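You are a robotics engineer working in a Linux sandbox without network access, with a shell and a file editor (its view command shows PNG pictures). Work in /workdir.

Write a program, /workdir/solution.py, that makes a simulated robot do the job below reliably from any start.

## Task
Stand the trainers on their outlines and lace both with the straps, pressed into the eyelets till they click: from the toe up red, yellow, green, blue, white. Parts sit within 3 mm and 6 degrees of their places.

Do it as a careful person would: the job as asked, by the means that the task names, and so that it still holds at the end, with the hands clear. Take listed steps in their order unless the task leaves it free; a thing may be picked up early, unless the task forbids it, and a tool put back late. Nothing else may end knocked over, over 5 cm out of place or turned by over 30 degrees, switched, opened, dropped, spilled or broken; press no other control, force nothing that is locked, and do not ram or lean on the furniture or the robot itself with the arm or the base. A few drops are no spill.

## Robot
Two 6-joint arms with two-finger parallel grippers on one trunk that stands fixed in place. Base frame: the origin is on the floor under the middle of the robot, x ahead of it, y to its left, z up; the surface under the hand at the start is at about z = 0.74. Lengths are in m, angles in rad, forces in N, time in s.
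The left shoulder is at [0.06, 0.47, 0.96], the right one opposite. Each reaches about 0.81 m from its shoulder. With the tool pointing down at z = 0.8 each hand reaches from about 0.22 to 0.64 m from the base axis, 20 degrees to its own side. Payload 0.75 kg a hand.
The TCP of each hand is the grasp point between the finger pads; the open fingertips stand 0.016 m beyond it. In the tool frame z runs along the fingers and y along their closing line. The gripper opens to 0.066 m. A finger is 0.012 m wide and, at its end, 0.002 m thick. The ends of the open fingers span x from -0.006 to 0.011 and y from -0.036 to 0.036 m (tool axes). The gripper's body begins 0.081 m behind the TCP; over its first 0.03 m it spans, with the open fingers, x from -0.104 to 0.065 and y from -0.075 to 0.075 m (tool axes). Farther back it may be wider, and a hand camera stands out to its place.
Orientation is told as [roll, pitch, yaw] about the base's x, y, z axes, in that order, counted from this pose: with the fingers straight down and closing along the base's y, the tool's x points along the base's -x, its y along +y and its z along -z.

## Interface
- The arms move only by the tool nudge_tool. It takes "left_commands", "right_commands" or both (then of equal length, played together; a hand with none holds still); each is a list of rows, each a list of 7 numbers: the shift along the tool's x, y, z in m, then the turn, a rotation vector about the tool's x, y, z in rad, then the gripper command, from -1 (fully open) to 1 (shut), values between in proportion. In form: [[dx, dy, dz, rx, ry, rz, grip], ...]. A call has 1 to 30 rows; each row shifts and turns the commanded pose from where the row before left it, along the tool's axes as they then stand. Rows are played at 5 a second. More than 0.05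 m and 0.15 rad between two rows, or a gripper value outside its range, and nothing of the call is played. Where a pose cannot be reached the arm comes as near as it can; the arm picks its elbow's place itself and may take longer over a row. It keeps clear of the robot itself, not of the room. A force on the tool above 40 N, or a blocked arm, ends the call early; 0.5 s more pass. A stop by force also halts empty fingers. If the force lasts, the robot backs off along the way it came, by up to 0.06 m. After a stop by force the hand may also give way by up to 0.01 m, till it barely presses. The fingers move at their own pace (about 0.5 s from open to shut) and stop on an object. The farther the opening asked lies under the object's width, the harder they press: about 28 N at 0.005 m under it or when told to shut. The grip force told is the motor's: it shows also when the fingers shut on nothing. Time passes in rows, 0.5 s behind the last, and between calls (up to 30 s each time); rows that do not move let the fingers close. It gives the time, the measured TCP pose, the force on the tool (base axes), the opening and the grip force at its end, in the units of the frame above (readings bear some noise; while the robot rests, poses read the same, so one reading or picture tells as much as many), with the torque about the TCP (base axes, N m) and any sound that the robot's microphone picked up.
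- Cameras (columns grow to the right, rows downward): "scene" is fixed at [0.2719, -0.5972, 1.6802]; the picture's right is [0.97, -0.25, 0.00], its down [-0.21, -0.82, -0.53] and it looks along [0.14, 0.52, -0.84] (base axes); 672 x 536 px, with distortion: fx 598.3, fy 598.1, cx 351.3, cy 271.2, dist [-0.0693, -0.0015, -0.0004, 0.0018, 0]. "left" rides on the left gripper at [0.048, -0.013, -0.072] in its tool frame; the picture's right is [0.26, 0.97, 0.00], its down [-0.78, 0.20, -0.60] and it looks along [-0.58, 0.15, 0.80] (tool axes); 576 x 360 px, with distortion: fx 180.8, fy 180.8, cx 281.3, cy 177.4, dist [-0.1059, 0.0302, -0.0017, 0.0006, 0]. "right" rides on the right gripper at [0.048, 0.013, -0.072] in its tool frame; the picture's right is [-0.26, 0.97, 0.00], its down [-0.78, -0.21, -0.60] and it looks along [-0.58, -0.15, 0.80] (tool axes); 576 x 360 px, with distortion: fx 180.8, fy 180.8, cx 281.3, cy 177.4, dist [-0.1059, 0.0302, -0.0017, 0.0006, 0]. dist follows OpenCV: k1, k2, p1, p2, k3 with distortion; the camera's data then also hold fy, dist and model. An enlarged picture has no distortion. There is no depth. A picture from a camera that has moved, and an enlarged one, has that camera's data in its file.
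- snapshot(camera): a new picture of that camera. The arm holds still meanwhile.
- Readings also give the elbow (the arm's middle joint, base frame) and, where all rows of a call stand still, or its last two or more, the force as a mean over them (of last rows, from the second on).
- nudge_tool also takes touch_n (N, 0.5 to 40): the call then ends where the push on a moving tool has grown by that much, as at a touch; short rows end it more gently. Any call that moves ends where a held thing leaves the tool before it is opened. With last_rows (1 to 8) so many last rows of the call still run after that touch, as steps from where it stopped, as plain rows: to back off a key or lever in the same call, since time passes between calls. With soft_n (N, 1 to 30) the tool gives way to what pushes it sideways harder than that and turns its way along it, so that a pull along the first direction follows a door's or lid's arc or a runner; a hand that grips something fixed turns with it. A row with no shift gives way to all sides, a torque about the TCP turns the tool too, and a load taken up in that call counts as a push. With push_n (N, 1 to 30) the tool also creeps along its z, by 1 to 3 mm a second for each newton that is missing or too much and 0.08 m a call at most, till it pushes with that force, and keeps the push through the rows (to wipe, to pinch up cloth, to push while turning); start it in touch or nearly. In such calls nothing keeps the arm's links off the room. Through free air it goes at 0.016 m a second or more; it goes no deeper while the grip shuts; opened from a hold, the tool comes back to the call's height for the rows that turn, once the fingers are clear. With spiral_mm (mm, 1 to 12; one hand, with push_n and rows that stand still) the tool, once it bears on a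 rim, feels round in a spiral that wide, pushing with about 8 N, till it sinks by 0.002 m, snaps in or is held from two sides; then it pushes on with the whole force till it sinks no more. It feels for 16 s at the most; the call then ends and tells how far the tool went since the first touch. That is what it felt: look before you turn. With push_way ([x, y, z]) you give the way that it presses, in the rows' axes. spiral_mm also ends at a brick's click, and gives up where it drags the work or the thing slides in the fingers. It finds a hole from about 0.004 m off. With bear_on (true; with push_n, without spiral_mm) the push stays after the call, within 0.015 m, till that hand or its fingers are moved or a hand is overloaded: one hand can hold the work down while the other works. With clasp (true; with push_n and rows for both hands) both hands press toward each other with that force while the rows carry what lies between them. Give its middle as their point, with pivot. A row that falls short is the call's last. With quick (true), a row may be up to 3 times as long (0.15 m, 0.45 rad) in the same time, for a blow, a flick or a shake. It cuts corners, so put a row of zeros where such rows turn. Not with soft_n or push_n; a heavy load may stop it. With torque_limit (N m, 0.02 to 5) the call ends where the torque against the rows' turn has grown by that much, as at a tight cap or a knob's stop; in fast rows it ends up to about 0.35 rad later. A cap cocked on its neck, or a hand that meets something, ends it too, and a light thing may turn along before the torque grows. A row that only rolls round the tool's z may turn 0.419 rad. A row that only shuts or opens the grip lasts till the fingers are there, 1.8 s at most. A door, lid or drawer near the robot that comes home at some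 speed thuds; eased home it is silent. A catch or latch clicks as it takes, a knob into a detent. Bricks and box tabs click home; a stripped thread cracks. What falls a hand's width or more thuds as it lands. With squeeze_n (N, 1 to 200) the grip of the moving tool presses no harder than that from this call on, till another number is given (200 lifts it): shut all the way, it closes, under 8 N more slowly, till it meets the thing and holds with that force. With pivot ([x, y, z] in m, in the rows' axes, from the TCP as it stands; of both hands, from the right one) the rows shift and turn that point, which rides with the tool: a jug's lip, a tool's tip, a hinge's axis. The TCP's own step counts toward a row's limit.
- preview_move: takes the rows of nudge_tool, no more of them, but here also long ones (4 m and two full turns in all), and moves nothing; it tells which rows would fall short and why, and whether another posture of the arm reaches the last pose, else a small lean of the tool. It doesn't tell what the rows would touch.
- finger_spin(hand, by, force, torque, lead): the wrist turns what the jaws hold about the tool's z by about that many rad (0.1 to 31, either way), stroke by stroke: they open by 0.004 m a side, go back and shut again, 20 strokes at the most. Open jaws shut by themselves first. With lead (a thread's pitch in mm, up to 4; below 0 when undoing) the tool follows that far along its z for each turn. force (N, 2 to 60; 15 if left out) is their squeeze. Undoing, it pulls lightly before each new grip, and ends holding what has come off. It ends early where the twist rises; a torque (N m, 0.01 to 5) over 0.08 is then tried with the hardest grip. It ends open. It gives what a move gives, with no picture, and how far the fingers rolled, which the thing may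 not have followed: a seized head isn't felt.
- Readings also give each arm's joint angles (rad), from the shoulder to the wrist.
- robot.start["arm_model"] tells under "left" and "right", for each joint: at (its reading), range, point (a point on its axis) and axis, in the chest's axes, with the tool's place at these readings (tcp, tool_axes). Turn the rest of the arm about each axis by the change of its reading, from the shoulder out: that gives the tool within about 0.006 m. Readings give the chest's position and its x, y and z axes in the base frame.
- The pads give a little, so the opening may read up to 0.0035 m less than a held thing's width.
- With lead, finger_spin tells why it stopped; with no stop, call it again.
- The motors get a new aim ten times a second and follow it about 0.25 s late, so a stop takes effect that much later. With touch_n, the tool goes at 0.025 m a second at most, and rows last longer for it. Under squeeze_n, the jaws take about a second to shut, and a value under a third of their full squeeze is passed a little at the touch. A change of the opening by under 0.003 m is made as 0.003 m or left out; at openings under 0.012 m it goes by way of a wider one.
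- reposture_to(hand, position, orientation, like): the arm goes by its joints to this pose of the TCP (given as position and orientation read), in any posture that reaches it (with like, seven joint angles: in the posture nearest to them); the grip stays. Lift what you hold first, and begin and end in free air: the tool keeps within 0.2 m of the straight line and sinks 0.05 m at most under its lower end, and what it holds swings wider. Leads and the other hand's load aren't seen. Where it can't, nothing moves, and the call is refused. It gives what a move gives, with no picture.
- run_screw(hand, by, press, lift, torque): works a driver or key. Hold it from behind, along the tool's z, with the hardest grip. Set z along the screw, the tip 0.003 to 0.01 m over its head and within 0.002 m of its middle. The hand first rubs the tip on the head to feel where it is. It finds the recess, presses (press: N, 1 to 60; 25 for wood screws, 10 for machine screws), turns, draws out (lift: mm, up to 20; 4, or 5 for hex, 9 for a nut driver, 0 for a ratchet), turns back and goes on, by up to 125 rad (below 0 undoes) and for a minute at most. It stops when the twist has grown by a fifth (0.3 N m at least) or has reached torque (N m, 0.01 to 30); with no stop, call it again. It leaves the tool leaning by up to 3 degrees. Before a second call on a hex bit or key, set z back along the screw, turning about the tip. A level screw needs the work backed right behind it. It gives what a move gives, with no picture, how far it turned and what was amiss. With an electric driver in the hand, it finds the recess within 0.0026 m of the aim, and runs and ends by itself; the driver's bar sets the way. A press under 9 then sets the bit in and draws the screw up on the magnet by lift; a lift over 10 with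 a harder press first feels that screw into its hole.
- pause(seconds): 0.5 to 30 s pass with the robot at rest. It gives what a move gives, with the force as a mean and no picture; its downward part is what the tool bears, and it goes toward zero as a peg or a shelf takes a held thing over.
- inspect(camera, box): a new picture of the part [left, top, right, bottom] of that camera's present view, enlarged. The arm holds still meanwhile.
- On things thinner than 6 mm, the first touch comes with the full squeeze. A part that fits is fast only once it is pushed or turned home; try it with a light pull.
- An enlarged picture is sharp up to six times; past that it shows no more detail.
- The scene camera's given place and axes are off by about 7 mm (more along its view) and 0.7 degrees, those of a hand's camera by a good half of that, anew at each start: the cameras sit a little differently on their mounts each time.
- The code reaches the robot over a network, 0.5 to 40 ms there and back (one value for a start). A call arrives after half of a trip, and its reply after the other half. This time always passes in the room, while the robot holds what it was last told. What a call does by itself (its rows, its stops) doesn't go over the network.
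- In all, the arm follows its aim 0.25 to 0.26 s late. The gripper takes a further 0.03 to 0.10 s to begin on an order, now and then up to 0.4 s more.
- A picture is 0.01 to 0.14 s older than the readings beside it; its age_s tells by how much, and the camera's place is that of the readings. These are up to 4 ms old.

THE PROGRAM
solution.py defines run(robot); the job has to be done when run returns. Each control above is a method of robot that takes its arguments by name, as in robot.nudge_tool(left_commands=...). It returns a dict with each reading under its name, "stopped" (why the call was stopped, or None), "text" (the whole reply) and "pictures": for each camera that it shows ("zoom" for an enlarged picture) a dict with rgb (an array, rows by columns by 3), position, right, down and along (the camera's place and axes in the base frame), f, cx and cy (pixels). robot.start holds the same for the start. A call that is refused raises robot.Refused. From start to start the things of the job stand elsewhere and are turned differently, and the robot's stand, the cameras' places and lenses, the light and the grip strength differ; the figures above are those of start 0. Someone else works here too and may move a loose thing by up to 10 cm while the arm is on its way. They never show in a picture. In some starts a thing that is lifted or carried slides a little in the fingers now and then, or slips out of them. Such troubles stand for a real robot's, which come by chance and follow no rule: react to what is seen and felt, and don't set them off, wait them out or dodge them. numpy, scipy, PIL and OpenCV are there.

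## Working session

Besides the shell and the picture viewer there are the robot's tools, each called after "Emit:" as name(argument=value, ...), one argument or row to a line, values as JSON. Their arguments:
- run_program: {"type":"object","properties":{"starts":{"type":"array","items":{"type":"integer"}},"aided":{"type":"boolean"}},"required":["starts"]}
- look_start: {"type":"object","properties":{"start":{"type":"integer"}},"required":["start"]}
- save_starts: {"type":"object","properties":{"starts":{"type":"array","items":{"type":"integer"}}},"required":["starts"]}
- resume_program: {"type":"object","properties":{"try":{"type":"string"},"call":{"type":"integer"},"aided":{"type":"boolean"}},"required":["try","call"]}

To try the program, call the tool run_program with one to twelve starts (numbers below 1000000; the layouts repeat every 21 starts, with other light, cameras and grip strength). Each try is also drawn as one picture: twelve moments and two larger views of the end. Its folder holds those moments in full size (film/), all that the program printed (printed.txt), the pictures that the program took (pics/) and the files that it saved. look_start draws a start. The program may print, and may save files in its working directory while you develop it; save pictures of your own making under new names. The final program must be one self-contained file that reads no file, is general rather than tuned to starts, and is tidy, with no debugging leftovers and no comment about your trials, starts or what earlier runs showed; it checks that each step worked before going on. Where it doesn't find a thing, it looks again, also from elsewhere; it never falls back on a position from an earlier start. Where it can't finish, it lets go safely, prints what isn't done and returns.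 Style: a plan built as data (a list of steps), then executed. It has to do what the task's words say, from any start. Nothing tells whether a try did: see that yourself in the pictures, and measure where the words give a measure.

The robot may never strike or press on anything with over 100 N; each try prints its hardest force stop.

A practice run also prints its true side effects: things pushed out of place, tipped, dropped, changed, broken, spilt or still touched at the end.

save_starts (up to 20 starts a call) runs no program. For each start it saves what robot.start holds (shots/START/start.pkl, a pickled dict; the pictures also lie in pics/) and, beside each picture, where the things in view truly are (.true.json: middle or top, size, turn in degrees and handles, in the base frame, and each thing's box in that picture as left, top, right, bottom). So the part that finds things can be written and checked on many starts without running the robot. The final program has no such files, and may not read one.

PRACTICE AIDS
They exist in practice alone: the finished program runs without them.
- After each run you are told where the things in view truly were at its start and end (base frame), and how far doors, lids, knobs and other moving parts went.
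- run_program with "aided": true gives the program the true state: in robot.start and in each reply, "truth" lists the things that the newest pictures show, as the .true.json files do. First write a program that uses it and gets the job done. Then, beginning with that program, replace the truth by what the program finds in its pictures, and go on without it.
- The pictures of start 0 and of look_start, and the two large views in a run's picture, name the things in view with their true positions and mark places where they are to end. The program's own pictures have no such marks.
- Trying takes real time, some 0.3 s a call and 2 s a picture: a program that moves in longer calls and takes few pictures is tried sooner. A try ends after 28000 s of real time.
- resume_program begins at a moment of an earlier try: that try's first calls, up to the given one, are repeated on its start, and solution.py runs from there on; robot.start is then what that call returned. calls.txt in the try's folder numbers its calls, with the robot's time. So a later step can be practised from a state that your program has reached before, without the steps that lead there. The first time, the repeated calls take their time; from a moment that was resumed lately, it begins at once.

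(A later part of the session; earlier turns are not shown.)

```bash
cd /workdir; cat src/10_geometry.py src/20_shapes.py src/30_vision.py
```

```text
"""Stand two trainers on their outlines and lace them with press-in straps.

Every part is found by fitting its outline to enlarged pictures, so that it is
known relative to the fingers that are about to touch it.  Lengths are in
metres unless a name or a factor MM says otherwise.
"""
from itertools import takewhile

import cv2
import numpy as np
from scipy.interpolate import CubicSpline
from scipy.optimize import least_squares
from scipy.spatial.transform import Rotation

MM = 0.001
DEG = np.pi / 180
X, Y, Z = np.eye(3)
TABLE = 0.74
WORKSPACE = np.array([[0.18, -0.5, TABLE], [0.82, 0.58, TABLE + 0.03]])
CLEAR = TABLE + 0.175


class Failed(Exception):
    """A step did not work."""


# ---------------------------------------------------------------- geometry

def unit(v):
    v = np.asarray(v, float)
    return v / np.linalg.norm(v, axis=-1, keepdims=True)


def rot(vector):
    return cv2.Rodrigues(np.asarray(vector, float))[0]


def rotvec(matrix):
    return Rotation.from_matrix(matrix[:3, :3]).as_rotvec()


def pose(rotation=None, place=None):
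    out = np.eye(4)
    if rotation is not None:
        out[:3, :3] = rotation
    if place is not None:
        out[:3, 3] = place
    return out


def shift(vector):
    return pose(None, vector)


def step(six):
    """The pose for a shift and a rotation vector."""
    return pose(rot(six[3:]), six[:3])


def between(a, b):
    """Shift and rotation vector that lead from pose a to pose b, in a's axes."""
    d = inverse(a) @ b
    return np.r_[d[:3, 3], rotvec(d)]


def inverse(m):
    return pose(m[:3, :3].T, -m[:3, :3].T @ m[:3, 3])


def carry(m, points):
    return np.asarray(points) @ m[:3, :3].T + m[:3, 3]


def frame(z, y, place):
    """The pose with this z axis whose y axis is as near to y as it can be."""
    z = unit(z)
    y = unit(y - z * np.dot(y, z))
    return pose(np.c_[np.cross(y, z), y, z], place)


def flat(x, y, z, yaw):
    return pose(rot(Z * yaw), [x, y, z])


def yaw_of(m):
    return np.arctan2(m[1, 0], m[0, 0])


def heading(azimuth):
    return np.array([np.cos(azimuth), np.sin(azimuth), 0.0])


def downward(tilt, azimuth):
    """The direction that points down and leans by tilt toward azimuth."""
    return np.sin(tilt) * heading(azimuth) - np.cos(tilt) * Z


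def gap(a, b):
    return np.linalg.norm(a[:3, 3] - b[:3, 3])


def angle(a, b):
    return np.linalg.norm(rotvec(a[:3, :3].T @ b[:3, :3]))


# ------------------------------------------------------------------ shapes
# Strap axes: x along it, z up (the pins point down), origin midway between
# the undersides of its two heads.  Trainer axes: x from toe to heel, origin
# under its middle.  Tip axes: the tool's, origin midway between the fingertips.

COLOURS = ("red", "yellow", "green", "blue", "white")
PIN_SPAN = dict(zip(COLOURS, np.array([48.55, 53.1, 54.8, 56.5, 59.5]) * MM))
PIN_LENGTH = 8.5 * MM
BLOCK_HALF = np.array([7.94, 4.47, 5.39]) * MM
BLOCK = np.array([0, 0, 9.56]) * MM
EYELETS = np.array([
    [[-33.30, -24.46, 80.59], [-33.29, 24.09, 80.59]],
    [[-17.40, -27.20, 89.41], [-17.40, 25.91, 89.41]],
    [[-1.55, -28.22, 98.26], [-1.55, 26.57, 98.26]],
    [[14.32, -29.06, 107.10], [14.32, 27.43, 107.10]],
    [[30.38, -30.57, 114.70], [30.38, 28.95, 114.70]]]) * MM
EYELET_SLOPES = np.array([30, 30, 30, 30, 20]) * DEG
SEAT_HEIGHT = 2.9 * MM
BOARD = TABLE + 0.0125
RACK = TABLE + 0.014
OUTLINES_APART = 0.136
TIP = shift([0.0025, 0, 0.016])
FULL_OPENING = 0.066


def circle(count):
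    t = np.linspace(0, 2 * np.pi, count, endpoint=False)
    return np.c_[np.cos(t), np.sin(t), np.zeros(count)]


class Solid:
    """A union of convex lumps, seen by its silhouette."""

    def __init__(self, lumps, shown=None):
        self.lumps = lumps
        self.points = np.vstack(lumps)
        self.shown = shown

    def hulls(self, picture, where):
        for lump in self.lumps:
            uv = picture.project(carry(where, lump))
            order = cv2.convexHull(uv.astype(np.float32), returnPoints=False)[:, 0]
            yield lump[order], uv[order]

    def outline(self, picture, where, spacing=4.0):
        """Points on the silhouette and its outward normals in the picture."""
        points, normals, owners, sides = [], [], [], []
        for k, (corners, uv) in enumerate(self.hulls(picture, where)):
            edge = np.roll(uv, -1, 0) - uv
            length = np.linalg.norm(edge, axis=1) + 1e-9
            out = np.c_[edge[:, 1], -edge[:, 0]] / length[:, None]
            out *= np.sign((out * (uv - uv.mean(0))).sum())
            sides.append((out, (out * uv).sum(1)))
            run = np.r_[0, np.cumsum(length)]
            at = np.arange(spacing / 2, run[-1], spacing)
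            i = np.searchsorted(run, at) - 1
            part = ((at - run[i]) / length[i])[:, None]
            points.append(corners[i] * (1 - part) + np.roll(corners, -1, 0)[i] * part)
            normals.append(out[i])
            owners.append(np.full(len(i), k))
        points, normals, owners = map(np.concatenate, (points, normals, owners))
        probes = picture.project(carry(where, points)) + 1.5 * normals
        keep = self.shown(points) if self.shown else np.ones(len(points), bool)
        for k, (out, offset) in enumerate(sides):
            keep &= (owners == k) | ((probes @ out.T - offset).max(1) > 0)
        return points[keep], normals[keep]

    def mask(self, picture, where):
        out = np.zeros(picture.rgb.shape[:2], np.uint8)
        for _, uv in self.hulls(picture, where):
            corners = np.round(np.clip(uv, -8000, 8000) * 8).astype(np.int32)
            cv2.fillConvexPoly(out, corners, 1, shift=3)
        return out


def strap_solid(colour):
    half, ring = PIN_SPAN[colour] / 2, circle(16)
    t = np.linspace(0, np.pi / 2, 4)
    ball = np.array([[np.cos(a) * np.cos(b), np.cos(a) * np.sin(b), np.sin(a)]
                     for a in t for b in t])
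    corner = BLOCK_HALF + (ball - 1) * 2.4 * MM
    lumps = [BLOCK + np.vstack([corner * [i, j, k]
                                for i in (-1, 1) for j in (-1, 1) for k in (-1, 1)])]
    for end in (-1, 1):
        for profile in ([(3.9, 0), (3.9, 3.04), (3.06, 3.88)],
                        [(1.44, 0), (1.44, -6.9), (0.6, -8.5)]):
            lumps.append(np.vstack([(ring * r + Z * z) * MM + X * end * half
                                    for r, z in profile]))
        cuts = [X * end * x + MM * (ring[:, [2, 0, 1]] * [0, 3.23, 1.7]
                                    + Z * (7.11 - 5.05 * (x / half) ** 1.94))
                for x in np.linspace(7 * MM, half - 2 * MM, 4)]
        lumps += [np.vstack(cuts[i:i + 2]) for i in range(3)]
    return Solid(lumps)


STRAPS = {colour: strap_solid(colour) for colour in COLOURS}
SEATED = {colour: Solid(solid.lumps, lambda points: points[:, 2] > -MM) for colour, solid in STRAPS.items()}


def turned(strap, vector):
    """A strap's pose after a turn about its block."""
    return strap @ pose(rot(vector), BLOCK) @ shift(-BLOCK)


def finger_solid(opening, length=0.022):
    lumps = [np.array([[x, side * (opening / 2 + y), -back]
                       for back in (0, length)
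                       for x, skew in ((4.95 * MM + 0.199 * back, 0.028),
                                       (-4.95 * MM - 0.339 * back, -0.028))
                       for y in (0.089 * back - 0.09 * MM, 1.48 * MM + (0.408 + skew) * back)])
             for side in (-1, 1)]
    return Solid(lumps, lambda points: points[:, 2] > 0.002 - length)


def lattice(low, high, spacing):
    """Points that fill a box."""
    axes = [np.linspace(a, b, int((b - a) / spacing) + 2) for a, b in zip(low, high)]
    return np.stack(np.meshgrid(*axes), -1).reshape(-1, len(axes))


HAND = MM * np.vstack([lattice(low, high, 16) for low, high in (
    ([-22, -75, -120], [22, 75, -97]),
    ([-107, -24, -150], [-30, 24, -97]),
    ([30, -28, -110], [63, 28, -88]),
    ([-35, -40, -220], [35, 40, -120]))])


class Eyelets:
    """The metal rings of one trainer, seen by their inner and outer edges."""

    RADIUS, WIRE = 3.45 * MM, 0.7 * MM

    def __init__(self, mirrored):
        self.pairs = EYELETS * [1, -1 if mirrored else 1, 1]
        self.points = self.pairs.reshape(-1, 3)

    def rings(self):
        """For each ring: its middle, its axis and its spokes."""
        for pair, slope in zip(self.pairs, EYELET_SLOPES):
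            for middle in pair:
                lean = rot(-Y * slope) @ rot(-X * np.sign(middle[1]) * 7.5 * DEG)
                yield middle, lean[:, 2], self.RADIUS * circle(14) @ lean.T

    def outline(self, picture, where):
        eye = carry(inverse(where), picture.pose[:3, 3])
        points, outward = [], []
        for middle, axis, spokes in self.rings():
            across = unit(np.cross(np.cross(axis, spokes), middle + spokes - eye))
            for sign in (1, -1):
                points.append(middle + spokes + sign * self.WIRE * across)
                outward.append(sign * across)
        points, outward = np.vstack(points), np.vstack(outward)
        uv = picture.project(carry(where, points))
        return points, unit(picture.project(carry(where, points + outward * 1e-4)) - uv)


class Outline:
    """A sole's outline painted on the board, in the axes of the trainer that belongs there."""

    SIDES = [-0.4, 19.8, 37.1, 41.3, 39.5, 36.1, 41.5, 51.1, 53.7, 51.2, 42.8, 29.3, 12.1,
             -6.7, -25.2, -39.9, -49.0, -51.1, -46.3, -41.2, -41.6, -42.7, -38.1, -20.8, -0.4]

    def __init__(self, mirrored):
        side = CubicSpline(np.linspace(0, 2 * np.pi, len(self.SIDES)), self.SIDES, bc_type="periodic")
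        t = np.linspace(0, 2 * np.pi, 160, endpoint=False)
        mirror = [1, -1 if mirrored else 1, 1]
        self.points = np.c_[1.0 + 148.0 * np.cos(t), side(t), 0 * t] * mirror * MM
        self.outward = unit(np.c_[side(t, 1), 148.0 * np.sin(t), 0 * t]) * mirror

    def outline(self, picture, where):
        along = np.cross(Z, self.outward)
        uv, beside, out = (picture.project(carry(where, self.points + 1e-4 * way))
                           for way in (0, along, self.outward))
        normals = unit(beside - uv)[:, ::-1] * [1, -1]
        return self.points, normals * np.sign((normals * (out - uv)).sum(1))[:, None]

# ------------------------------------------------------------------ vision

def blur(image, sigma):
    return cv2.GaussianBlur(image, (0, 0), sigma)


def is_wood(r, g, b):
    """1 where the logarithms of the channels have the hue of wood, else 0."""
    return np.float32((abs(r - b - 0.8) < 0.4) & (abs(g - (r + b) / 2 - 0.06) < 0.1))


def camera_pose(data):
    u, _, v = np.linalg.svd(np.c_[data["right"], data["down"], data["along"]])
    return pose(u @ v, data["position"])


class Picture:
    """An enlarged picture, which has no distortion, and where it was taken from."""

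    def __init__(self, data, where, joints=None):
        self.rgb = data["rgb"]
        self.f = data["f"]
        self.centre = np.array([data["cx"], data["cy"]])
        self.size = np.array(self.rgb.shape[1::-1])
        self.pose = where
        self.joints = joints
        self.hidden = np.zeros(self.rgb.shape[:2], np.uint8)
        self.layers = {}
        self.evens_out_light = True

    def local(self, points):
        return (np.asarray(points) - self.pose[:3, 3]) @ self.pose[:3, :3]

    def project(self, points):
        p = self.local(points)
        return p[..., :2] / np.maximum(p[..., 2:], 1e-3) * self.f + self.centre

    def on_level(self, uv, height):
        """Where the rays through these pixels meet the level at this height."""
        xy = (np.asarray(uv, float) - self.centre) / self.f
        rays = np.c_[xy, np.ones(len(xy))] @ self.pose[:3, :3].T
        return self.pose[:3, 3] + rays * ((height - self.pose[2, 3]) / rays[:, 2])[:, None]

    def pixels_per_metre(self, point):
        return self.f / self.local(point)[2]

    def shows(self, uv):
        inside = (uv > 2).all(-1) & (uv < self.size - 3).all(-1)
        i = np.clip(uv, 0, self.size - 1).astype(int)
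        return inside & (self.hidden[i[..., 1], i[..., 0]] == 0)

    def hide(self, solid, where, margin=3):
        grown = cv2.dilate(solid.mask(self, where), np.ones((2 * margin + 1,) * 2, np.uint8))
        self.hidden = self.hidden | grown

    def layer(self, name):
        """A grey picture that is high where the pixels look like the named stuff."""
        if name not in self.layers:
            r, g, b = cv2.split(blur(self.rgb.astype(np.float32), 0.7))
            light = (r + g + b + 60) / 2
            total = light if self.evens_out_light else 200
            self.layers[name] = {
                "red": lambda: (r - 1.5 * g + 0.5 * b) / total,
                "yellow": lambda: ((r + g) / 2 - b) / total,
                "green": lambda: (g - (r + b) / 2) / total,
                "blue": lambda: (b - r) / total,
                "white": lambda: (np.minimum(np.minimum(r, g), b) - 1.5 * np.maximum(r - b - light / 8, 0)) / 255,
                "metal": lambda: np.minimum(np.minimum(r, g), b) / 255,
                "finger": lambda: -np.minimum(np.maximum(np.maximum(r, g), b), 130) / 255,
                "paint": lambda: (b - r) / total,
                "wood": lambda: is_wood(*(np.log(blur(c, 1.3) + 10) for c in (r, g, b))),
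            }[name]()
        return self.layers[name]


def sample(layer, uv):
    uv = uv.astype(np.float32)
    return cv2.remap(layer, uv[..., 0], uv[..., 1], cv2.INTER_LINEAR,
                     borderMode=cv2.BORDER_REPLICATE)


def nearest_edges(layer, uv, normals, reach, shaded):
    """How far along each normal the layer falls off most steeply, and how steeply.

    A shaded thing may also be darker than what lies behind it.
    """
    s = np.arange(-np.ceil(reach) - 1, np.ceil(reach) + 2)
    values = sample(layer, uv[:, None] + s[None, :, None] * normals[:, None])
    fall, s = values[:, :-2] - values[:, 2:], s[1:-1]
    if shaded:
        fall = np.maximum(fall, -0.8 * fall)
    k = np.clip((fall * np.exp(-(s / reach) ** 2)).argmax(1), 1, len(s) - 2)
    before, peak, after = (fall[np.arange(len(k)), k + d] for d in (-1, 0, 1))
    fine = (after - before) / (2 * np.maximum(2 * peak - before - after, 1e-6))
    return s[k] + np.clip(fine, -1, 1), peak


class Fit:
    """A shape's pose, refined from a guess by the edges in one picture.

    spread: how far the guess may be off, as shifts and turns in the shape's axes.
    reach: how far from the guess an edge is looked for at first.
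    """

    def __init__(self, picture, shape, stuff, guess, spread, reach, contrast=0.02):
        self.picture, self.pose = picture, guess
        self.support, self.count, self.information = 0.0, 0, np.zeros((6, 6))
        stiffness = 1 / np.asarray(spread, float) ** 2
        layer = picture.layer(stuff)
        first = reach * picture.pixels_per_metre(carry(guess, shape.points.mean(0)))
        reaches = [r for r in first * 0.62 ** np.arange(8) if r > 3.5] + [3.5, 3, 3]
        for r in reaches:
            points, normals = shape.outline(picture, self.pose)
            uv = picture.project(carry(self.pose, points))
            seen = picture.shows(uv)
            if seen.sum() < 12:
                return
            points, normals, uv = points[seen], normals[seen], uv[seen]
            along, steep = nearest_edges(blur(layer, r / 10) if r > 8 else layer, uv, normals, r,
                                         stuff == "white")
            targets = uv + normals * along[:, None]
            clear = np.clip(steep / max(np.percentile(steep, 60), 1e-4), 0, 1) ** 2
            scale = max(r / 4, 0.7)
            for _ in range(3):
                world = carry(self.pose, points)
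                miss = ((picture.project(world) - targets) * normals).sum(1)
                p = picture.local(world)
                pull = np.c_[normals, -(normals * p[:, :2]).sum(1) / p[:, 2]] * picture.f / p[:, 2:]
                pull = pull @ picture.pose[:3, :3].T @ self.pose[:3, :3]
                slope = np.c_[pull, np.cross(points, pull)]
                weight = clear / (scale ** 2 + miss ** 2) / 4
                self.information = slope.T @ (slope * weight[:, None])
                self.pose = self.pose @ step(-np.linalg.solve(
                    self.information + np.diag(stiffness),
                    slope.T @ (weight * miss) + stiffness * between(guess, self.pose)))
        tangents = normals[:, ::-1] * [1, -1]
        askew = abs(sample(layer, (targets + tangents)[None]) - sample(layer, (targets - tangents)[None]))[0]
        agree = (abs(miss) < 1.3) & (steep > contrast) & (askew < 0.7 * steep)
        self.support, self.count = agree.mean(), int(agree.sum())


def spread(shifts, turns):
    """Six uncertainties from millimetres and degrees, each one number or three."""
    return np.r_[np.broadcast_to(shifts, 3) * MM, np.broadcast_to(turns, 3) * DEG]


def slide(picture, solid, stuff, where, reach, part=None):
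    """The shift in pixels, up to reach, that best lays a silhouette on the picture."""
    scale = picture.pixels_per_metre(carry(where, solid.points.mean(0)))
    fine, wide = max(0.4 * MM * scale, 1), 1.8 * MM * scale
    mask = solid.mask(picture, where).astype(np.float32)
    pattern = blur(mask, fine) - blur(mask, wide)
    if part is not None:
        pattern *= part
    layer = picture.layer(stuff)
    pad = int(reach * scale)
    seen = (picture.hidden == 0).astype(np.float32)
    detail = seen * (blur(layer, fine) - blur(layer * seen, wide) / (blur(seen, wide) + 1e-3))
    detail = cv2.copyMakeBorder(detail, *[pad] * 4, cv2.BORDER_CONSTANT, value=0)
    _, score, _, at = cv2.minMaxLoc(cv2.matchTemplate(detail, pattern, cv2.TM_CCORR))
    return np.array(at, float) - pad, score / max((pattern ** 2).sum(), 1e-6)


def bright_rings(picture, diameter):
    """Middles of the bright rings of about this many pixels that lie on black."""
    layer = picture.layer("metal")
    size = int(diameter) | 1
    ridges = cv2.morphologyEx(layer, cv2.MORPH_TOPHAT, np.ones((size, size), np.uint8))
    bright = ((ridges > 0.13) & (layer - ridges < 0.27)).astype(np.uint8)
    _, labels, stats, _ = cv2.connectedComponentsWithStats(bright)
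    found = []
    for x, y, w, h, _ in stats[1:]:
        if 0.55 * diameter < max(w, h) < 1.9 * diameter and min(w, h) > 0.25 * diameter:
            middle = np.array([x + (w - 1) / 2, y + (h - 1) / 2])
            if layer[int(middle[1] + 0.5), int(middle[0] + 0.5)] < 0.75 * layer[y:y + h, x:x + w].max():
                found.append(middle)
    return np.array(found).reshape(-1, 2)


def spot_eyelets(picture, eyelets, near, radius):
    """Roughly, the pose of a trainer whose eyelets lie within radius of a point."""
    model, floor = eyelets.points, near[2] - eyelets.points[:, 2].mean()
    uv = bright_rings(picture, 8.3 * MM * picture.pixels_per_metre(near))
    uv = uv[np.linalg.norm(picture.on_level(uv, near[2]) - near, axis=1) < radius]
    if len(uv) < 6:
        return None
    places = np.array([picture.on_level(uv, floor + point[2])[:, :2] for point in model])
    best, best_score = None, 5.0
    for a, b in ((0, 6), (1, 7), (2, 8), (3, 9), (0, 1), (4, 5), (8, 9)):
        span = (model[b] - model[a])[:2]
        seen = places[b][None] - places[a][:, None]
        fitting = abs(np.linalg.norm(seen, axis=2) / np.linalg.norm(span) - 1) < 0.15
        for i, j in zip(*np.nonzero(fitting)):
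            yaw = np.arctan2(*seen[i, j][::-1]) - np.arctan2(*span[::-1])
            middle = places[a, i] + places[b, j] - (rot(Z * yaw) @ (model[a] + model[b]))[:2]
            guess = flat(*middle / 2, floor, yaw)
            misses = np.linalg.norm(places - carry(guess, model)[:, None, :2], axis=2)
            score = np.exp(-(misses.min(1) / (6 * MM)) ** 2).sum()
            if score > best_score:
                best, best_score = guess, score
    return best


def fit_eyelets(picture, eyelets, guess, doubt, reach=6 * MM):
    """Fit a trainer by its rings, each sought within reach of where the guess has it."""
    layer, middles, targets = picture.layer("metal"), [], []
    for middle, _, spokes in eyelets.rings():
        scale = picture.pixels_per_metre(carry(guess, middle))
        shifts = scale * lattice([-reach] * 2, [reach] * 2, 0.4 * MM)[:, None]
        inner, wire, outer = (picture.project(carry(guess, middle + k * spokes)) + shifts
                              for k in (0.45, 1, 1.55))
        ridge = sample(layer, wire) - np.maximum(sample(layer, inner), sample(layer, outer))
        score = (np.clip(ridge, -0.05, 0.15) * picture.shows(wire)).mean(1)
        if score.max() > 0.05:
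            middles.append(middle)
            targets.append(picture.project(carry(guess, middle))
                           + shifts[score > 0.93 * score.max(), 0].mean(0))
    centre = shift(eyelets.points.mean(0))

    def residuals(six):
        seen = picture.project(carry(guess @ centre @ step(six) @ inverse(centre), middles))
        return np.r_[(seen - targets).ravel() / (0.3 * MM * scale), six / doubt]

    if middles:
        six = least_squares(residuals, np.zeros(6), x_scale=0.01, loss="soft_l1").x
        six = least_squares(residuals, six, x_scale=0.01, loss="cauchy").x
        guess = guess @ centre @ step(six) @ inverse(centre)
    return Fit(picture, eyelets, "metal", guess, doubt, 0.8 * MM)


def find_eyelets(picture, eyelets, near, radius):
    """The pose of a trainer near a point; the rows look alike, so their neighbours are tried too."""
    guess = spot_eyelets(picture, eyelets, near, radius)
    if guess is None:
        return None
    row = (eyelets.pairs[2] - eyelets.pairs[1]).mean(0)
    fits = [fit_eyelets(picture, eyelets, guess @ shift(k * row), spread(15, 8), 8 * MM)
            for k in (0, -1, 1)]
    return max(fits, key=lambda fit: fit.count).pose


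class Map:
    """A level of the room seen from above, redrawn from a picture."""

    def __init__(self, picture, low, high, height, spacing):
        self.picture, self.low, self.spacing = picture, np.array(low[:2]), spacing
        x, y = np.meshgrid(*(np.arange(a, b, spacing) for a, b in zip(low[:2], high[:2])))
        self.points = np.stack([x, y, np.full_like(x, height)], -1)
        self.uv = picture.project(self.points)

    def layer(self, name):
        fine = self.spacing * self.picture.pixels_per_metre(self.points.mean((0, 1)))
        return sample(blur(self.picture.layer(name), 0.3 * fine), self.uv)


def spot_board(picture):
    """Roughly, the pose of the point midway between the two outlines."""
    seen = Map(picture, *WORKSPACE, BOARD, 3 * MM)
    paint, best = np.clip(seen.layer("paint"), -0.35, 0), (0.4, None)
    for yaw in np.arange(-20, 21, 2.5) * DEG:
        pattern = np.zeros((89, 109), np.uint8)
        for side in (-1, 1):
            points = (Outline(side > 0).points + Y * side * OUTLINES_APART / 2) @ rot(Z * yaw).T
            cv2.fillPoly(pattern, [np.round(points[:, :2] / seen.spacing + [54, 44]).astype(int)], 1)
        match = cv2.matchTemplate(paint, pattern.astype(np.float32), cv2.TM_CCOEFF_NORMED)
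        _, score, _, (column, row) = cv2.minMaxLoc(match)
        if score > best[0]:
            best = score, flat(*seen.points[row + 44, column + 54], yaw)
    return best[1]
```

```bash
cd /workdir; cat src/40_arm.py src/50_calibration.py src/60_spotting.py
```

```text
# -------------------------------------------------------------------- arms

MOVING_JOINTS = [0, 1, 3, 4, 5, 6]
AT_REST = np.diag([-1.0, 1, -1])
SCATTER = np.array([1.0, 1.8, 3.0, 3.5, 3.0, 3.5]) * 1e-3
STIFFNESS = np.array([150.0, 205, 205, 45, 50, 10])
ROOM = np.array([0.2, 0.1, 0.55, 0.3, 0.25, 0.25])
ROW_SHIFT, ROW_TURN, MOST_ROWS = 0.048, 0.145, 30


class Arm:
    """One arm: its kinematics, its calibration and what it was last told.

    Poses are true poses of the tip.  The joints' readings are off by constant
    angles, which are learned from pictures; they also trail their aim by a
    sag plus friction, which is learned from every free move.
    """

    def __init__(self, robot, name):
        self.robot, self.name = robot, name
        self.side = 1 if name == "left" else -1
        start = robot.start
        model = start["arm_model"][name]
        points = np.array(model["point"]) + start["chest position"]
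        self.shoulder = points[1]
        ends = [points[1], points[3], points[5], np.add(model["tcp"], start["chest position"])]
        self.links = np.linalg.norm(np.diff(ends, axis=0), axis=1)
        upper = points[3] - points[1]
        self.crank = np.arctan2(np.hypot(*upper[:2]), upper[2]) - model["at"][1]
        self.limits = np.array(model["range"])[MOVING_JOINTS].T + [[0.004], [-0.004]]
        self.limits[0, 2] = self.crank + 0.1
        self.limits[0, 4] = 0.1
        self.offsets, self.calibrated, self.clicks = np.zeros(6), False, 0
        self.parked = self.tip_at(np.array([-1.85 * self.side, -0.6, 2.35, 0, 0.95, 0]))
        self.note(start)
        self.aim = self.joints.copy()
        self.grip = -1.0
        self.lens = start["pictures"][name]
        self.mount = inverse(self.tip) @ camera_pose(self.lens)
        self.lag = np.array([[0, -8, 0, 0, 0, 0], [3, 17, 9, 6, 5, 5]]).T * 1e-3
        self.lag_doubt = np.array([np.diag([s, s / 2]) ** 2 for s in self.lag[:, 1]])

    def tool(self, q):
        turn = rot(Z * q[0])
        forearm = turn @ rot(Y * (q[1] + q[2]))
        hand = forearm @ rot(Z * q[3]) @ rot(Y * q[4]) @ rot(Z * q[5])
        ways = np.c_[turn @ rot(Y * (q[1] + self.crank))[:, 2], forearm[:, 2], hand[:, 2]]
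        return pose(hand, self.shoulder + ways @ self.links)

    def solve(self, tool):
        """Joint angles for a pose of the tool; the arm stretches toward what is too far."""
        upper, fore, hand = self.links
        wrist = tool[:3, 3] - hand * tool[:3, 2] - self.shoulder
        bend = np.arccos(np.clip((wrist @ wrist - upper ** 2 - fore ** 2) / (2 * upper * fore), -1, 1))
        lean = (np.arctan2(np.hypot(*wrist[:2]), wrist[2])
                - np.arctan2(fore * np.sin(bend), upper + fore * np.cos(bend)))
        waist = np.arctan2(wrist[1], wrist[0])
        r = (rot(Z * waist) @ rot(Y * (lean + bend))).T @ tool[:3, :3]
        return np.array([waist, lean - self.crank, bend + self.crank, np.arctan2(r[1, 2], r[0, 2]),
                         np.arccos(np.clip(r[2, 2], -1, 1)), np.arctan2(r[2, 1], -r[2, 0])])

    def tip_at(self, joints):
        return self.tool(joints + self.offsets) @ TIP

    @property
    def tip(self):
        return self.tip_at(self.joints)

    def joints_for(self, tip):
        return self.solve(tip @ inverse(TIP)) - self.offsets

    def strain(self, tip):
        """How near a pose brings the joints to the ends of their ranges; infinite if beyond."""
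        q = self.joints_for(tip)
        room = np.minimum(q - self.limits[0], self.limits[1] - q) / ROOM
        return (np.maximum(1 - room, 0) ** 2).sum() if room.min() > 0 else np.inf

    def reaches(self, tip):
        return self.strain(tip) < np.inf

    def note(self, reply):
        turn = Rotation.from_euler("xyz", reply[self.name + "_orientation"]).as_matrix()
        self.joints = self.solve(pose(turn @ AT_REST, reply[self.name + "_position"]))
        self.opening = reply[self.name + "_gripper_width"]
        self.force = np.array(reply[self.name + "_contact_force"])
        heard = str(reply.get("heard"))
        self.clicks += heard.count("snap") - heard.count("pop")
        self.reply = reply

    def set_opening(self, opening):
        """Choose the opening that the next rows ask for."""
        self.grip = float(np.clip(1 - 2 * opening / FULL_OPENING, -1, 1))

    def rows_to(self, aims):
        """Rows that lead the commanded pose through these joint angles."""
        rows, last = [], self.aim
        for aim in aims:
            six = between(self.tool(last), self.tool(aim))
            parts = max(np.linalg.norm(six[:3]) / ROW_SHIFT, np.linalg.norm(six[3:]) / ROW_TURN)
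            if parts > 1:
                self.aim, before = last, self.aim
                rows += self.rows_to(np.linspace(last, aim, int(parts) + 2)[1:])
                self.aim = before
            else:
                rows.append([*map(float, six), self.grip])
            last = aim
        return rows

    def play(self, aims, **options):
        """Send the arm through these aims and return the last reply."""
        rows = self.rows_to(aims)
        for first in range(0, len(rows), MOST_ROWS):
            reply = self.robot.nudge_tool(
                **{self.name + "_commands": rows[first:first + MOST_ROWS]}, **options)
            self.note(reply)
            if "out of reach" in reply["text"]:
                self.regain_aim()
                return dict(reply, stopped="a pose was out of reach")
            if reply["stopped"]:
                self.aim = self.joints
                return reply
        self.aim = np.array(aims[-1])
        return reply

    def regain_aim(self):
        """After a row has fallen short the commanded pose is unknown; name one just above the hand."""
        self.aim = self.joints
        above = shift(Z * 0.02) @ self.tool(self.joints)
        try:
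            self.note(self.robot.reposture_to(
                hand=self.name, position=above[:3, 3].tolist(), like=self.reply[self.name + "_joint angles"],
                orientation=Rotation.from_matrix(above[:3, :3] @ AT_REST).as_euler("xyz").tolist()))
        except self.robot.Refused:
            return
        self.aim = self.solve(above)

    def follow(self, path, rest=0, learn=True, **options):
        """Move the joints along a path, leading each by as much as it trails."""
        start, last, aims = self.joints, self.joints, []
        for q in path:
            way = np.where(abs(q - last) * len(path) > [4e-4, 4e-4, 6e-4, 3e-3, 1e-3, 3e-3],
                           np.sign(q - last), 0)
            aims.append(np.clip(q + self.lag[:, 0] + way * self.lag[:, 1], *self.limits))
            pace, last = abs(q - last), q
        reply = self.play(aims + aims[-1:] * rest, **options)
        if learn and not reply["stopped"]:
            self.learn_lag(way, pace * 0.5 ** rest, self.joints - start, path[-1] - start)
        return reply

    def learn_lag(self, way, pace, moved, wanted):
        travel = np.linalg.norm(moved)
        for j in range(6):
            size = self.lag[j, 1]
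            self.lag_doubt[j] += np.diag([0.12 + min(travel, 1) * 0.6, 0.06 + min(travel, 1) * 0.2]) ** 2 * size ** 2
            if way[j]:
                trail = self.aim[j] - self.joints[j]
                if abs(wanted[j]) > 1e-3 and moved[j] / wanted[j] < 0.25:
                    trail += way[j] * 0.12 * size
                h = np.array([1, way[j]])
                gain = self.lag_doubt[j] @ h / (h @ self.lag_doubt[j] @ h + (SCATTER[j] + 0.1 * pace[j]) ** 2)
                self.lag[j] += gain * (trail - h @ self.lag[j])
                self.lag_doubt[j] -= np.outer(gain, h @ self.lag_doubt[j])
                self.lag[j, 1] = np.clip(self.lag[j, 1], 1.5e-3, 0.03)

    def line(self, target, stride=0.03, start=None):
        """Joint angles along the straight way to a pose."""
        start = self.tip if start is None else start
        six = between(start, target)
        count = int(max(np.linalg.norm(six[:3]) / stride, np.linalg.norm(six[3:]) / 0.13)) + 1
        return [self.joints_for(start @ step(six * k / count)) for k in range(1, count + 1)]

    def swing(self, target, start=None):
        """Joint angles along the way to a pose on which all joints turn evenly."""
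        first = self.joints if start is None else self.joints_for(start)
        last = self.joints_for(target)
        marks = [self.tool(q) for q in np.linspace(first, last, 9)]
        count = max(max(gap(a, b) / 0.042, angle(a, b) / 0.135) for a, b in zip(marks, marks[1:]))
        return list(np.linspace(first, last, int(8 * count) + 2)[1:])

    def move(self, *targets, stride=0.03, rest=1, **options):
        """Go straight through these poses."""
        path, start = [], self.tip
        for target in targets:
            if not self.reaches(target):
                raise Failed(f"the {self.name} arm cannot reach there")
            path += self.line(target, stride, start)
            start = target
        return self.follow(path, rest, **options)

    def raised(self, tip):
        """The pose straight above this one at which the hand clears all that stands."""
        lowest = min(carry(tip, HAND)[:, 2].min(), tip[2, 3])
        return shift(Z * max(CLEAR - lowest, 0)) @ tip

    def way_to(self, target):
        """Joint angles along the way up, across and down to a pose."""
        up, over = self.raised(self.tip), self.raised(target)
        path = self.line(up, 0.04) if gap(up, self.tip) > 0.005 else []
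        path += path[-1:] + [self.joints_for(self.raised(self.tip_at(q))) for q in self.swing(over, up)]
        if gap(over, target) > 0.005:
            path += path[-1:] + self.line(target, 0.035, over)
        return path

    def is_free(self, target, *further):
        """Whether the way to a pose, and on through further ones, keeps clear of the robot itself."""
        way = self.way_to(target)
        tools = [self.tool(q) for q in (self.aim, *way[::-max(len(way) // 8, 1)][::-1],
                                        *map(self.joints_for, further))]
        rows = [[*map(float, between(a, b)), self.grip] for a, b in zip(tools, tools[1:])]
        return "fall short" not in self.robot.preview_move(**{self.name + "_commands": rows})["text"]

    def travel(self, target):
        """Go up, across and down to a pose; near full stretch, friction alone may stop a move."""
        if not self.reaches(target):
            raise Failed(f"the {self.name} arm cannot reach there")
        for _ in range(5):
            start = self.tip
            away = (target - start)[:3, 3]
            near = angle(start, target) < 0.3 and (np.linalg.norm(away) < 0.06 or np.hypot(*away[:2]) < 0.015)
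            stopped = self.follow(self.line(target) if near else self.way_to(target), rest=1)["stopped"]
            if not stopped or "force" not in stopped:
                return
            if gap(start, self.tip) < 2 * MM:
                break
        raise Failed("a move was stopped: " + stopped)

    def ease(self, way, stride):
        """Move by a shift while in touch with something; how far the tip has come along it."""
        start = self.tip
        self.follow(self.line(shift(way) @ start, stride), rest=1, learn=False)
        return unit(way) @ (self.tip - start)[:3, 3]

    def rest(self):
        """Stay where the hand is, without pressing on anything."""
        self.play([self.joints + self.lag[:, 0]])

    def release(self):
        """Open the fingers a little and draw them back."""
        self.rest()
        self.work_fingers(max(self.opening, 0.012) + 0.009)
        self.ease(-0.025 * self.tip[:3, 2], 0.008)

    def holds(self):
        return self.grip == 1 and self.opening > MM

    def let_go(self):
        """Lower whatever the fingers hold till it rests, and release it."""
        if self.grip == 1:
            for _ in range(25 if self.holds() else 0):
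                if self.ease(-0.012 * Z, 0.006) < 0.004:
                    break
            self.release()

    def leads_for(self, force, joints):
        """By how much the aims must lead the joints for the tip to push with a force."""
        here = self.tip_at(joints)[:3, 3]
        levers = np.array([self.tip_at(joints + d)[:3, 3] - here for d in np.eye(6) * 1e-4]) / 1e-4
        return levers @ force / STIFFNESS

    def work_fingers(self, opening):
        """Open or shut without moving; the jolt of a finger's first touch may halt them."""
        self.set_opening(opening)
        for _ in range(3):
            if not self.play([self.aim])["stopped"]:
                return

    def view(self, point, tilt, azimuth, distance, roll=0.0, lead=17 * DEG):
        """Bring the camera to see a point along a slanted way, by lead clear of the tool's axis."""
        for more in np.arange(0, 50, 5) * DEG:
            way = downward(tilt + more, azimuth)
            turn = frame(way, heading(azimuth + 90 * DEG + roll), point)[:3, :3] @ rot(Y * lead)
            view = pose(turn, point - way * distance - turn @ self.mount[:3, 3])
            view = shift(way * gap(view, self.raised(view)) / way[2]) @ view
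            if self.strain(view) < 0.3 and self.is_free(view):
                self.travel(view)
                return True
        return False

    def look(self, points, margin=0.01):
        """An enlarged picture of these points from the hand's camera."""
        data = enlarge(self.robot, self.name, self.lens, self.tip @ self.mount, points, margin)
        picture = Picture(data, self.tip @ self.mount, self.joints)
        picture.hide(finger_solid(self.opening, 0.045), self.tip)
        return picture


def enlarge(robot, camera, lens, where, points, margin):
    """The camera's data and enlarged picture for a box round these points."""
    local = carry(inverse(where), np.reshape(points, (-1, 3)))
    local = np.vstack([local + margin * d for d in (X, -X, Y, -Y)])
    local[:, 2] = np.maximum(local[:, 2], np.linalg.norm(local[:, :2], axis=1) / 2)
    matrix = np.array([[lens["f"], 0, lens["cx"]], [0, lens.get("fy", lens["f"]), lens["cy"]], [0, 0, 1]])
    uv = cv2.projectPoints(local, np.zeros(3), np.zeros(3), matrix,
                           np.asarray(lens.get("dist", np.zeros(5)), float))[0].reshape(-1, 2)
    size = np.array(lens["rgb"].shape[1::-1])
    low, high = np.clip(uv.min(0), 0, size), np.clip(uv.max(0), 0, size)
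    half = size / 2 * np.clip(((high - low) / size).max(), 1 / 6, 1)
    middle = np.clip((low + high) / 2, half, size - half)
    box = [int(round(v)) for v in (*(middle - half), *(middle + half))]
    return robot.inspect(camera=camera, box=box)["pictures"]["zoom"]


def survey(robot):
    """The workspace as the scene camera shows it, pieced together from enlarged pictures."""
    lens = robot.start["pictures"]["scene"]
    where, tile = camera_pose(lens), np.array(lens["rgb"].shape[1::-1])
    f = np.linalg.norm(where[:3, 3] - WORKSPACE.mean(0)) / (0.7 * MM)
    local = carry(inverse(where), lattice(*WORKSPACE, 0.02))
    uv = local[:, :2] / local[:, 2:] * f
    low, size = uv.min(0), np.ptp(uv, axis=0).astype(int)
    rgb, hidden = np.zeros((*size[::-1], 3), np.uint8), np.ones(size[::-1], np.uint8)
    part = size / np.ceil(size / (0.97 * tile))
    for corner in np.unique(np.minimum((uv - low) // part, np.round(size / part) - 1), axis=0):
        edges = (low + part * (corner + lattice([-0.05] * 2, [1.05] * 2, 2))) / f
        data = enlarge(robot, "scene", lens, where, carry(where, np.c_[edges, np.ones(4)]), 0)
        zoom = f / data["f"]
        warp = np.c_[np.eye(2) * zoom, -low - zoom * np.array([data["cx"], data["cy"]])]
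        covered = cv2.warpAffine(np.full(tile[::-1], 255, np.uint8), warp, size) == 255
        rgb[covered], hidden[covered] = cv2.warpAffine(data["rgb"], warp, size)[covered], 0
    picture = Picture(dict(rgb=rgb, f=f, cx=-low[0], cy=-low[1]), where)
    picture.hidden = hidden
    return picture


def together(*moves):
    """Lead both arms through their paths at once; each move is (arm, path)."""
    plans = {arm: [q + arm.lag[:, 0] for q in path] for arm, path in moves}
    rows = {arm: arm.rows_to(aims) for arm, aims in plans.items()}
    count = max(map(len, rows.values())) + 2
    for arm in rows:
        rows[arm] += [[0.0] * 6 + [arm.grip]] * (count - len(rows[arm]))
    for first in range(0, count, MOST_ROWS):
        reply = arm.robot.nudge_tool(**{arm.name + "_commands": rows[arm][first:first + MOST_ROWS]
                                        for arm in rows})
        for arm in rows:
            arm.note(reply)
            reply = dict(reply, heard=None)
            arm.aim = arm.joints if reply["stopped"] else plans[arm][-1]
        if reply["stopped"]:
            return


# ------------------------------------------------------------- calibration

def find_fingers(arm):
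    """Learn where the camera sits by the fingertips in its picture; False if unclear."""
    fingers = finger_solid(arm.opening)
    ends = np.array([lump[:4].mean(0) for lump in fingers.lumps])
    picture = arm.look(carry(arm.tip, ends), 0.016)
    picture.hidden[:] = 0
    rows, columns = np.mgrid[:picture.size[1], :picture.size[0]]
    seen = []
    for lump, uv in zip(fingers.lumps, picture.project(carry(arm.tip, ends))):
        near = np.hypot(columns - uv[0], rows - uv[1]) < 0.1 * picture.f
        seen.append(uv + slide(picture, Solid([lump]), "finger", arm.tip, 0.012, near)[0])
    off = least_squares(lambda d: (picture.project(carry(arm.tip, ends + d)) - seen).ravel(),
                        np.zeros(3), x_scale=MM).x
    fit = Fit(picture, fingers, "finger", arm.tip @ shift(off), spread(10, 0.4), 2 * MM)
    if fit.support < 0.6 or gap(fit.pose, arm.tip) > 0.015:
        return False
    arm.mount = inverse(fit.pose) @ picture.pose
    return True


def learn_offsets(arm, outlines, trainers):
    """Learn the joints' offsets from views of an outline and of a standing trainer.

    Returns the pose of the outline.
    """
    def seen(fit, x):
        camera = arm.tool(fit.picture.joints + x[:6]) @ TIP @ arm.mount @ step(x[10:])
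        return camera @ inverse(fit.picture.pose) @ fit.pose

    def residuals(x):
        misses = [between(flat(*x[6:10]), seen(fit, x)) / spread(0.6, 0.3) for fit in outlines]
        for fit in trainers:
            stands = seen(fit, x)
            misses.append([(stands[2, 3] - TABLE) / MM, *stands[:2, 2] / (0.4 * DEG)])
        return np.concatenate([*misses, x[:6] / (1.7 * DEG), [(x[8] - BOARD) / MM],
                               x[10:] / spread(0.5, 0.25)])

    first = outlines[0].pose
    x = np.r_[arm.offsets, first[:2, 3], BOARD, yaw_of(first), np.zeros(6)]
    x = least_squares(residuals, x, x_scale=0.01, loss="soft_l1").x
    arm.offsets = x[:6]
    return flat(*x[6:10])


# --------------------------------------------------------- the table's top

def at_rest(height, rolls, pitches, yaws):
    """Poses of a strap whose block is at a height, for all these angles in degrees."""
    return [flat(0, 0, height, yaw * DEG) @ pose(rot(Y * pitch * DEG) @ rot(X * roll * DEG)) @ shift(-BLOCK)
            for roll in rolls for pitch in pitches for yaw in yaws]


LYING = pose(rot(X * 90 * DEG), Z * (TABLE + BLOCK_HALF[1]))
RESTS = np.array(at_rest(LYING[2, 3], [90], [0], range(0, 360, 8))
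                 + at_rest(RACK + BLOCK[2], [0], [0], np.arange(0, 180, 7.5)))
FALLEN = np.array([*RESTS, *at_rest(BOARD + BLOCK_HALF[1], [90], [0], range(0, 360, 8)),
                   *at_rest(TABLE + BLOCK_HALF[2], [180], [0], range(0, 180, 8)),
                   *at_rest(TABLE + 0.012, [90], [-18, 18], range(0, 360, 12)),
                   *at_rest(RACK + 0.02, [0], [25], range(0, 360, 12)),
                   *at_rest(RACK + 0.027, [0], [45, 65], range(0, 360, 12))])
TUMBLED = np.array([rest for height in (0.04, 0.065, 0.09, 0.11, 0.13) for rest in at_rest(
    TABLE + height, (0, 45, 90, 135, 180), (-25, 0, 25), range(0, 360, 15))])


def square(size):
    return np.ones((int(size) | 1,) * 2, np.uint8)


def is_lying(strap):
    return abs(strap[..., 2, 1]) > 0.7


def colour_at(picture, uv):
    levels = {colour: sample(picture.layer(colour), uv[None])[0, 0] for colour in COLOURS}
    levels["white"] = 0.2
    return max(levels, key=levels.get)


def spot_straps(picture, colour, near, radius, rests):
    """For each thin thing of this colour near a point: a score and the likeliest poses at rest."""
    scale = picture.f / max(picture.local(near)[2], 0.05)
    ridges = cv2.morphologyEx(picture.layer(colour), cv2.MORPH_TOPHAT, square(0.022 * scale))
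    ridges *= picture.hidden == 0
    faint = 0.07 if colour == "white" else 0.2
    heat = blur(cv2.morphologyEx(np.minimum(ridges / faint, 2), cv2.MORPH_OPEN, square(3.5 * MM * scale)),
                3 * MM * scale)
    peaks = np.argwhere((heat == cv2.dilate(heat, square(0.014 * scale))) & (heat > 0.5))[:, ::-1]
    peaks = peaks[np.linalg.norm((picture.on_level(peaks, near[2]) - near)[:, :2], axis=1) < radius]
    ridges = blur(ridges, 0.4 * MM * scale)
    middles = np.array([lump.mean(0) for lump in STRAPS[colour].lumps])
    middles = np.array([carry(rest, middles) for rest in rests]) + Z * (colour == "white") * 2 * MM
    blocks = middles[:, 0]
    nudges = lattice([-4 * MM] * 2, [4 * MM] * 2, 1.2 * MM) * scale
    weights = np.ones(middles.shape[:2])
    weights[np.ix_(rests[:, 2, 2] > 0.9, [2, 7])] = 0
    found = []
    for peak in peaks:
        if colour_at(picture, peak) != colour:
            continue
        places = picture.on_level(np.tile(peak, (len(rests), 1)), blocks[:, 2])
        inside = picture.project(middles + (places - blocks)[:, None])
        along = unit(inside[:, [1]] - inside[:, [6]]) * 8 * MM * scale
        across = along[..., ::-1] * [1, -1]
        band = inside[:, [4, 9]]
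        beside = np.hstack([band + across, band - across, inside[:, [1]] + along, inside[:, [6]] - along])
        on, off = (sample(ridges, uv.reshape(1, -1, 2) + nudges[:, None]).reshape(len(nudges), *uv.shape[:2])
                   for uv in (inside, beside))
        full = 0.55 * ridges[peak[1], peak[0]] + 0.1 * faint
        on, off = np.minimum(on / full, 1), np.minimum(off / full, 1)
        scores = (on * weights).sum(2) / weights.sum(1) - 0.7 * off.mean(2) - 0.3 * off.max(2)
        best = np.argsort(-scores.max(0))[:4 + len(rests) // 100]
        places = picture.on_level(peak + nudges[scores.argmax(0)[best]], blocks[best, 2])
        found.append((scores.max(), [shift(p - blocks[k]) @ rests[k] for p, k in zip(places, best)]))
    found.sort(key=lambda entry: -entry[0])
    return [(score, poses) for k, (score, poses) in enumerate(found)
            if score > 0.3 and all(gap(poses[0], other[0]) > 0.03 for _, other in found[:k])]


def fit_resting(picture, colour, guesses, disturbed=False):
    """The best fit from these guesses; unless it was disturbed, a strap lies flat or stands upright."""
    fits = []
    for guess in guesses:
        level = abs(guess[2, 1:3]).max() > np.cos(7 * DEG)
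        if level:
            doubt = spread([5, 10, 5], [1.5, 8, 1.5]) if is_lying(guess) else spread([5, 5, 6], [2, 4, 8])
            fits.append((0.04, Fit(picture, STRAPS[colour], colour, guess, doubt, 2.5 * MM)))
        if disturbed or not level:
            fits.append((0, Fit(picture, STRAPS[colour], colour, guess, spread(8, [15, 8, 8]), 2.5 * MM)))
    return max(fits, key=lambda entry: entry[0] + entry[1].support)[1]


def fit_held(picture, colour, guess, doubt):
    """Fit a strap that the fingers hold; if that is unclear, start from nearby too."""
    best = Fit(picture, STRAPS[colour], colour, guess, doubt, 2 * MM)
    starts = [(shift(picture.pose[:3, 1] * sign * off * MM) @ guess, doubt, 1.2 * MM)
              for off in (1.5, 3, 4.5, 6) for sign in (1, -1)]
    starts += [(turned(guess, Y * pitch * DEG), 4 * doubt, 7 * MM) for pitch in (0, 20, -20, 40, -40)]
    for start in starts:
        if best.support < 0.7:
            best = max(best, Fit(picture, STRAPS[colour], colour, *start), key=lambda fit: fit.support)
    return best


def has_ends(picture, colour, strap):
    """Whether what looks like a strap ends at its heads, as a streak of light does not."""
    heads, beyond = (
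        sample(picture.layer(colour), picture.project(carry(strap, np.array(
            [X * end * (PIN_SPAN[colour] / 2 + more) + lattice([-MM, -MM, MM], [MM, MM, 3 * MM], MM)
             for end in (-1, 1)])))).mean(1) for more in (0, 8 * MM))
    return abs(heads - beyond).max() > 0.08


class Kerbs:
    """The edges of the racks and the board near a point, from a picture taken over it."""

    def __init__(self, picture, point):
        self.low = point[:2] - 0.05
        top, foot = (Map(picture, self.low, self.low + 0.1, height, MM).layer("wood") for height in (RACK, TABLE))
        wood = cv2.morphologyEx(np.uint8(np.minimum(top, foot) > 0.5), cv2.MORPH_OPEN, square(5))
        inside, outside = (np.minimum(cv2.distanceTransform(mask, cv2.DIST_L2, 3), 50) for mask in (wood, 1 - wood))
        self.depths = (inside - outside) * MM

    def inside(self, points):
        """How far within the wood's edge these points are, seen from above."""
        return sample(self.depths, ((points[:, :2] - self.low) / MM)[None])[0]

    def intrusion(self, points):
        return np.minimum(self.inside(points), RACK - points[:, 2]).max()


class Ground:
    """How high things may stand, judged by where the scene camera sees bare table or wood."""

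    LOW, HIGH, SPACING = np.array([0.0, -0.7]), np.array([1.0, 0.8]), 5 * MM

    def __init__(self, picture, board):
        self.picture = picture
        r, g, b = cv2.split(np.log(blur(picture.rgb.astype(np.float32), 2) + 10))
        tones = np.dstack([g, r - b, g - (r + b) / 2])
        smooth = picture.hidden == 0
        for layer in (r, g, b):
            smooth &= np.hypot(*np.gradient(layer)) < 0.009
        count, patch = cv2.connectedComponents(
            cv2.morphologyEx(smooth.astype(np.uint8), cv2.MORPH_OPEN, square(5)), connectivity=4)
        area = np.bincount(patch.ravel())
        tone = np.array([np.bincount(patch.ravel(), layer.ravel()) / area for layer in cv2.split(tones)]).T
        uv = picture.project(carry(board, lattice([-0.3, -0.2, -0.012], [-0.2, 0.2, -0.012], 0.01)))
        column, row = uv[picture.shows(uv)].astype(int).T
        table = tone[1 + np.bincount(patch[row, column], minlength=count)[1:].argmax()]
        alike = (area > 1500) & (abs(tone - table - [-0.3, 0, 0]) < [0.42, 0.04, 0.02]).all(1)
        alike[0] = False
        wood = cv2.inRange(tones, table + [-0.7, 0.22, 0.005], table + [0.5, 0.82, 0.115]) // 255
        wood = cv2.morphologyEx(wood, cv2.MORPH_OPEN, square(9))
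        self.table = cv2.dilate(alike[patch].astype(np.uint8), square(7))
        self.bare = cv2.morphologyEx(self.table | wood, cv2.MORPH_CLOSE, square(31))
        x, y = np.meshgrid(*(np.arange(a, b, self.SPACING) for a, b in zip(self.LOW, self.HIGH)))
        cells = np.dstack([x, y, np.full_like(x, TABLE)])
        heights = np.full(x.shape, 0.15, np.float32)
        for height in np.arange(0.142, 0.01, -0.01):
            heights[self.sees(self.bare, cells + Z * height)] = height
        heights = cv2.morphologyEx(heights, cv2.MORPH_OPEN, square(3))
        heights[self.sees(wood, cells + Z * (RACK - TABLE))] = RACK - TABLE + 0.016
        heights[self.sees(self.table, cells)] = 0
        self.heights = blur(cv2.dilate(heights, square(3)), 0.8)

    def height(self, points):
        return sample(self.heights, ((points[:, :2] - self.LOW) / self.SPACING)[None])[0]

    def sees(self, mask, points):
        uv = self.picture.project(points).astype(np.float32)
        return cv2.remap(mask, uv[..., 0], uv[..., 1], cv2.INTER_NEAREST) > 0

    def surrounds(self, point):
        """The share of bare ground in a ring round a point."""
        return self.sees(self.bare, (point + np.vstack([circle(24) * 0.025, circle(24) * 0.045]))[None]).mean()
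```

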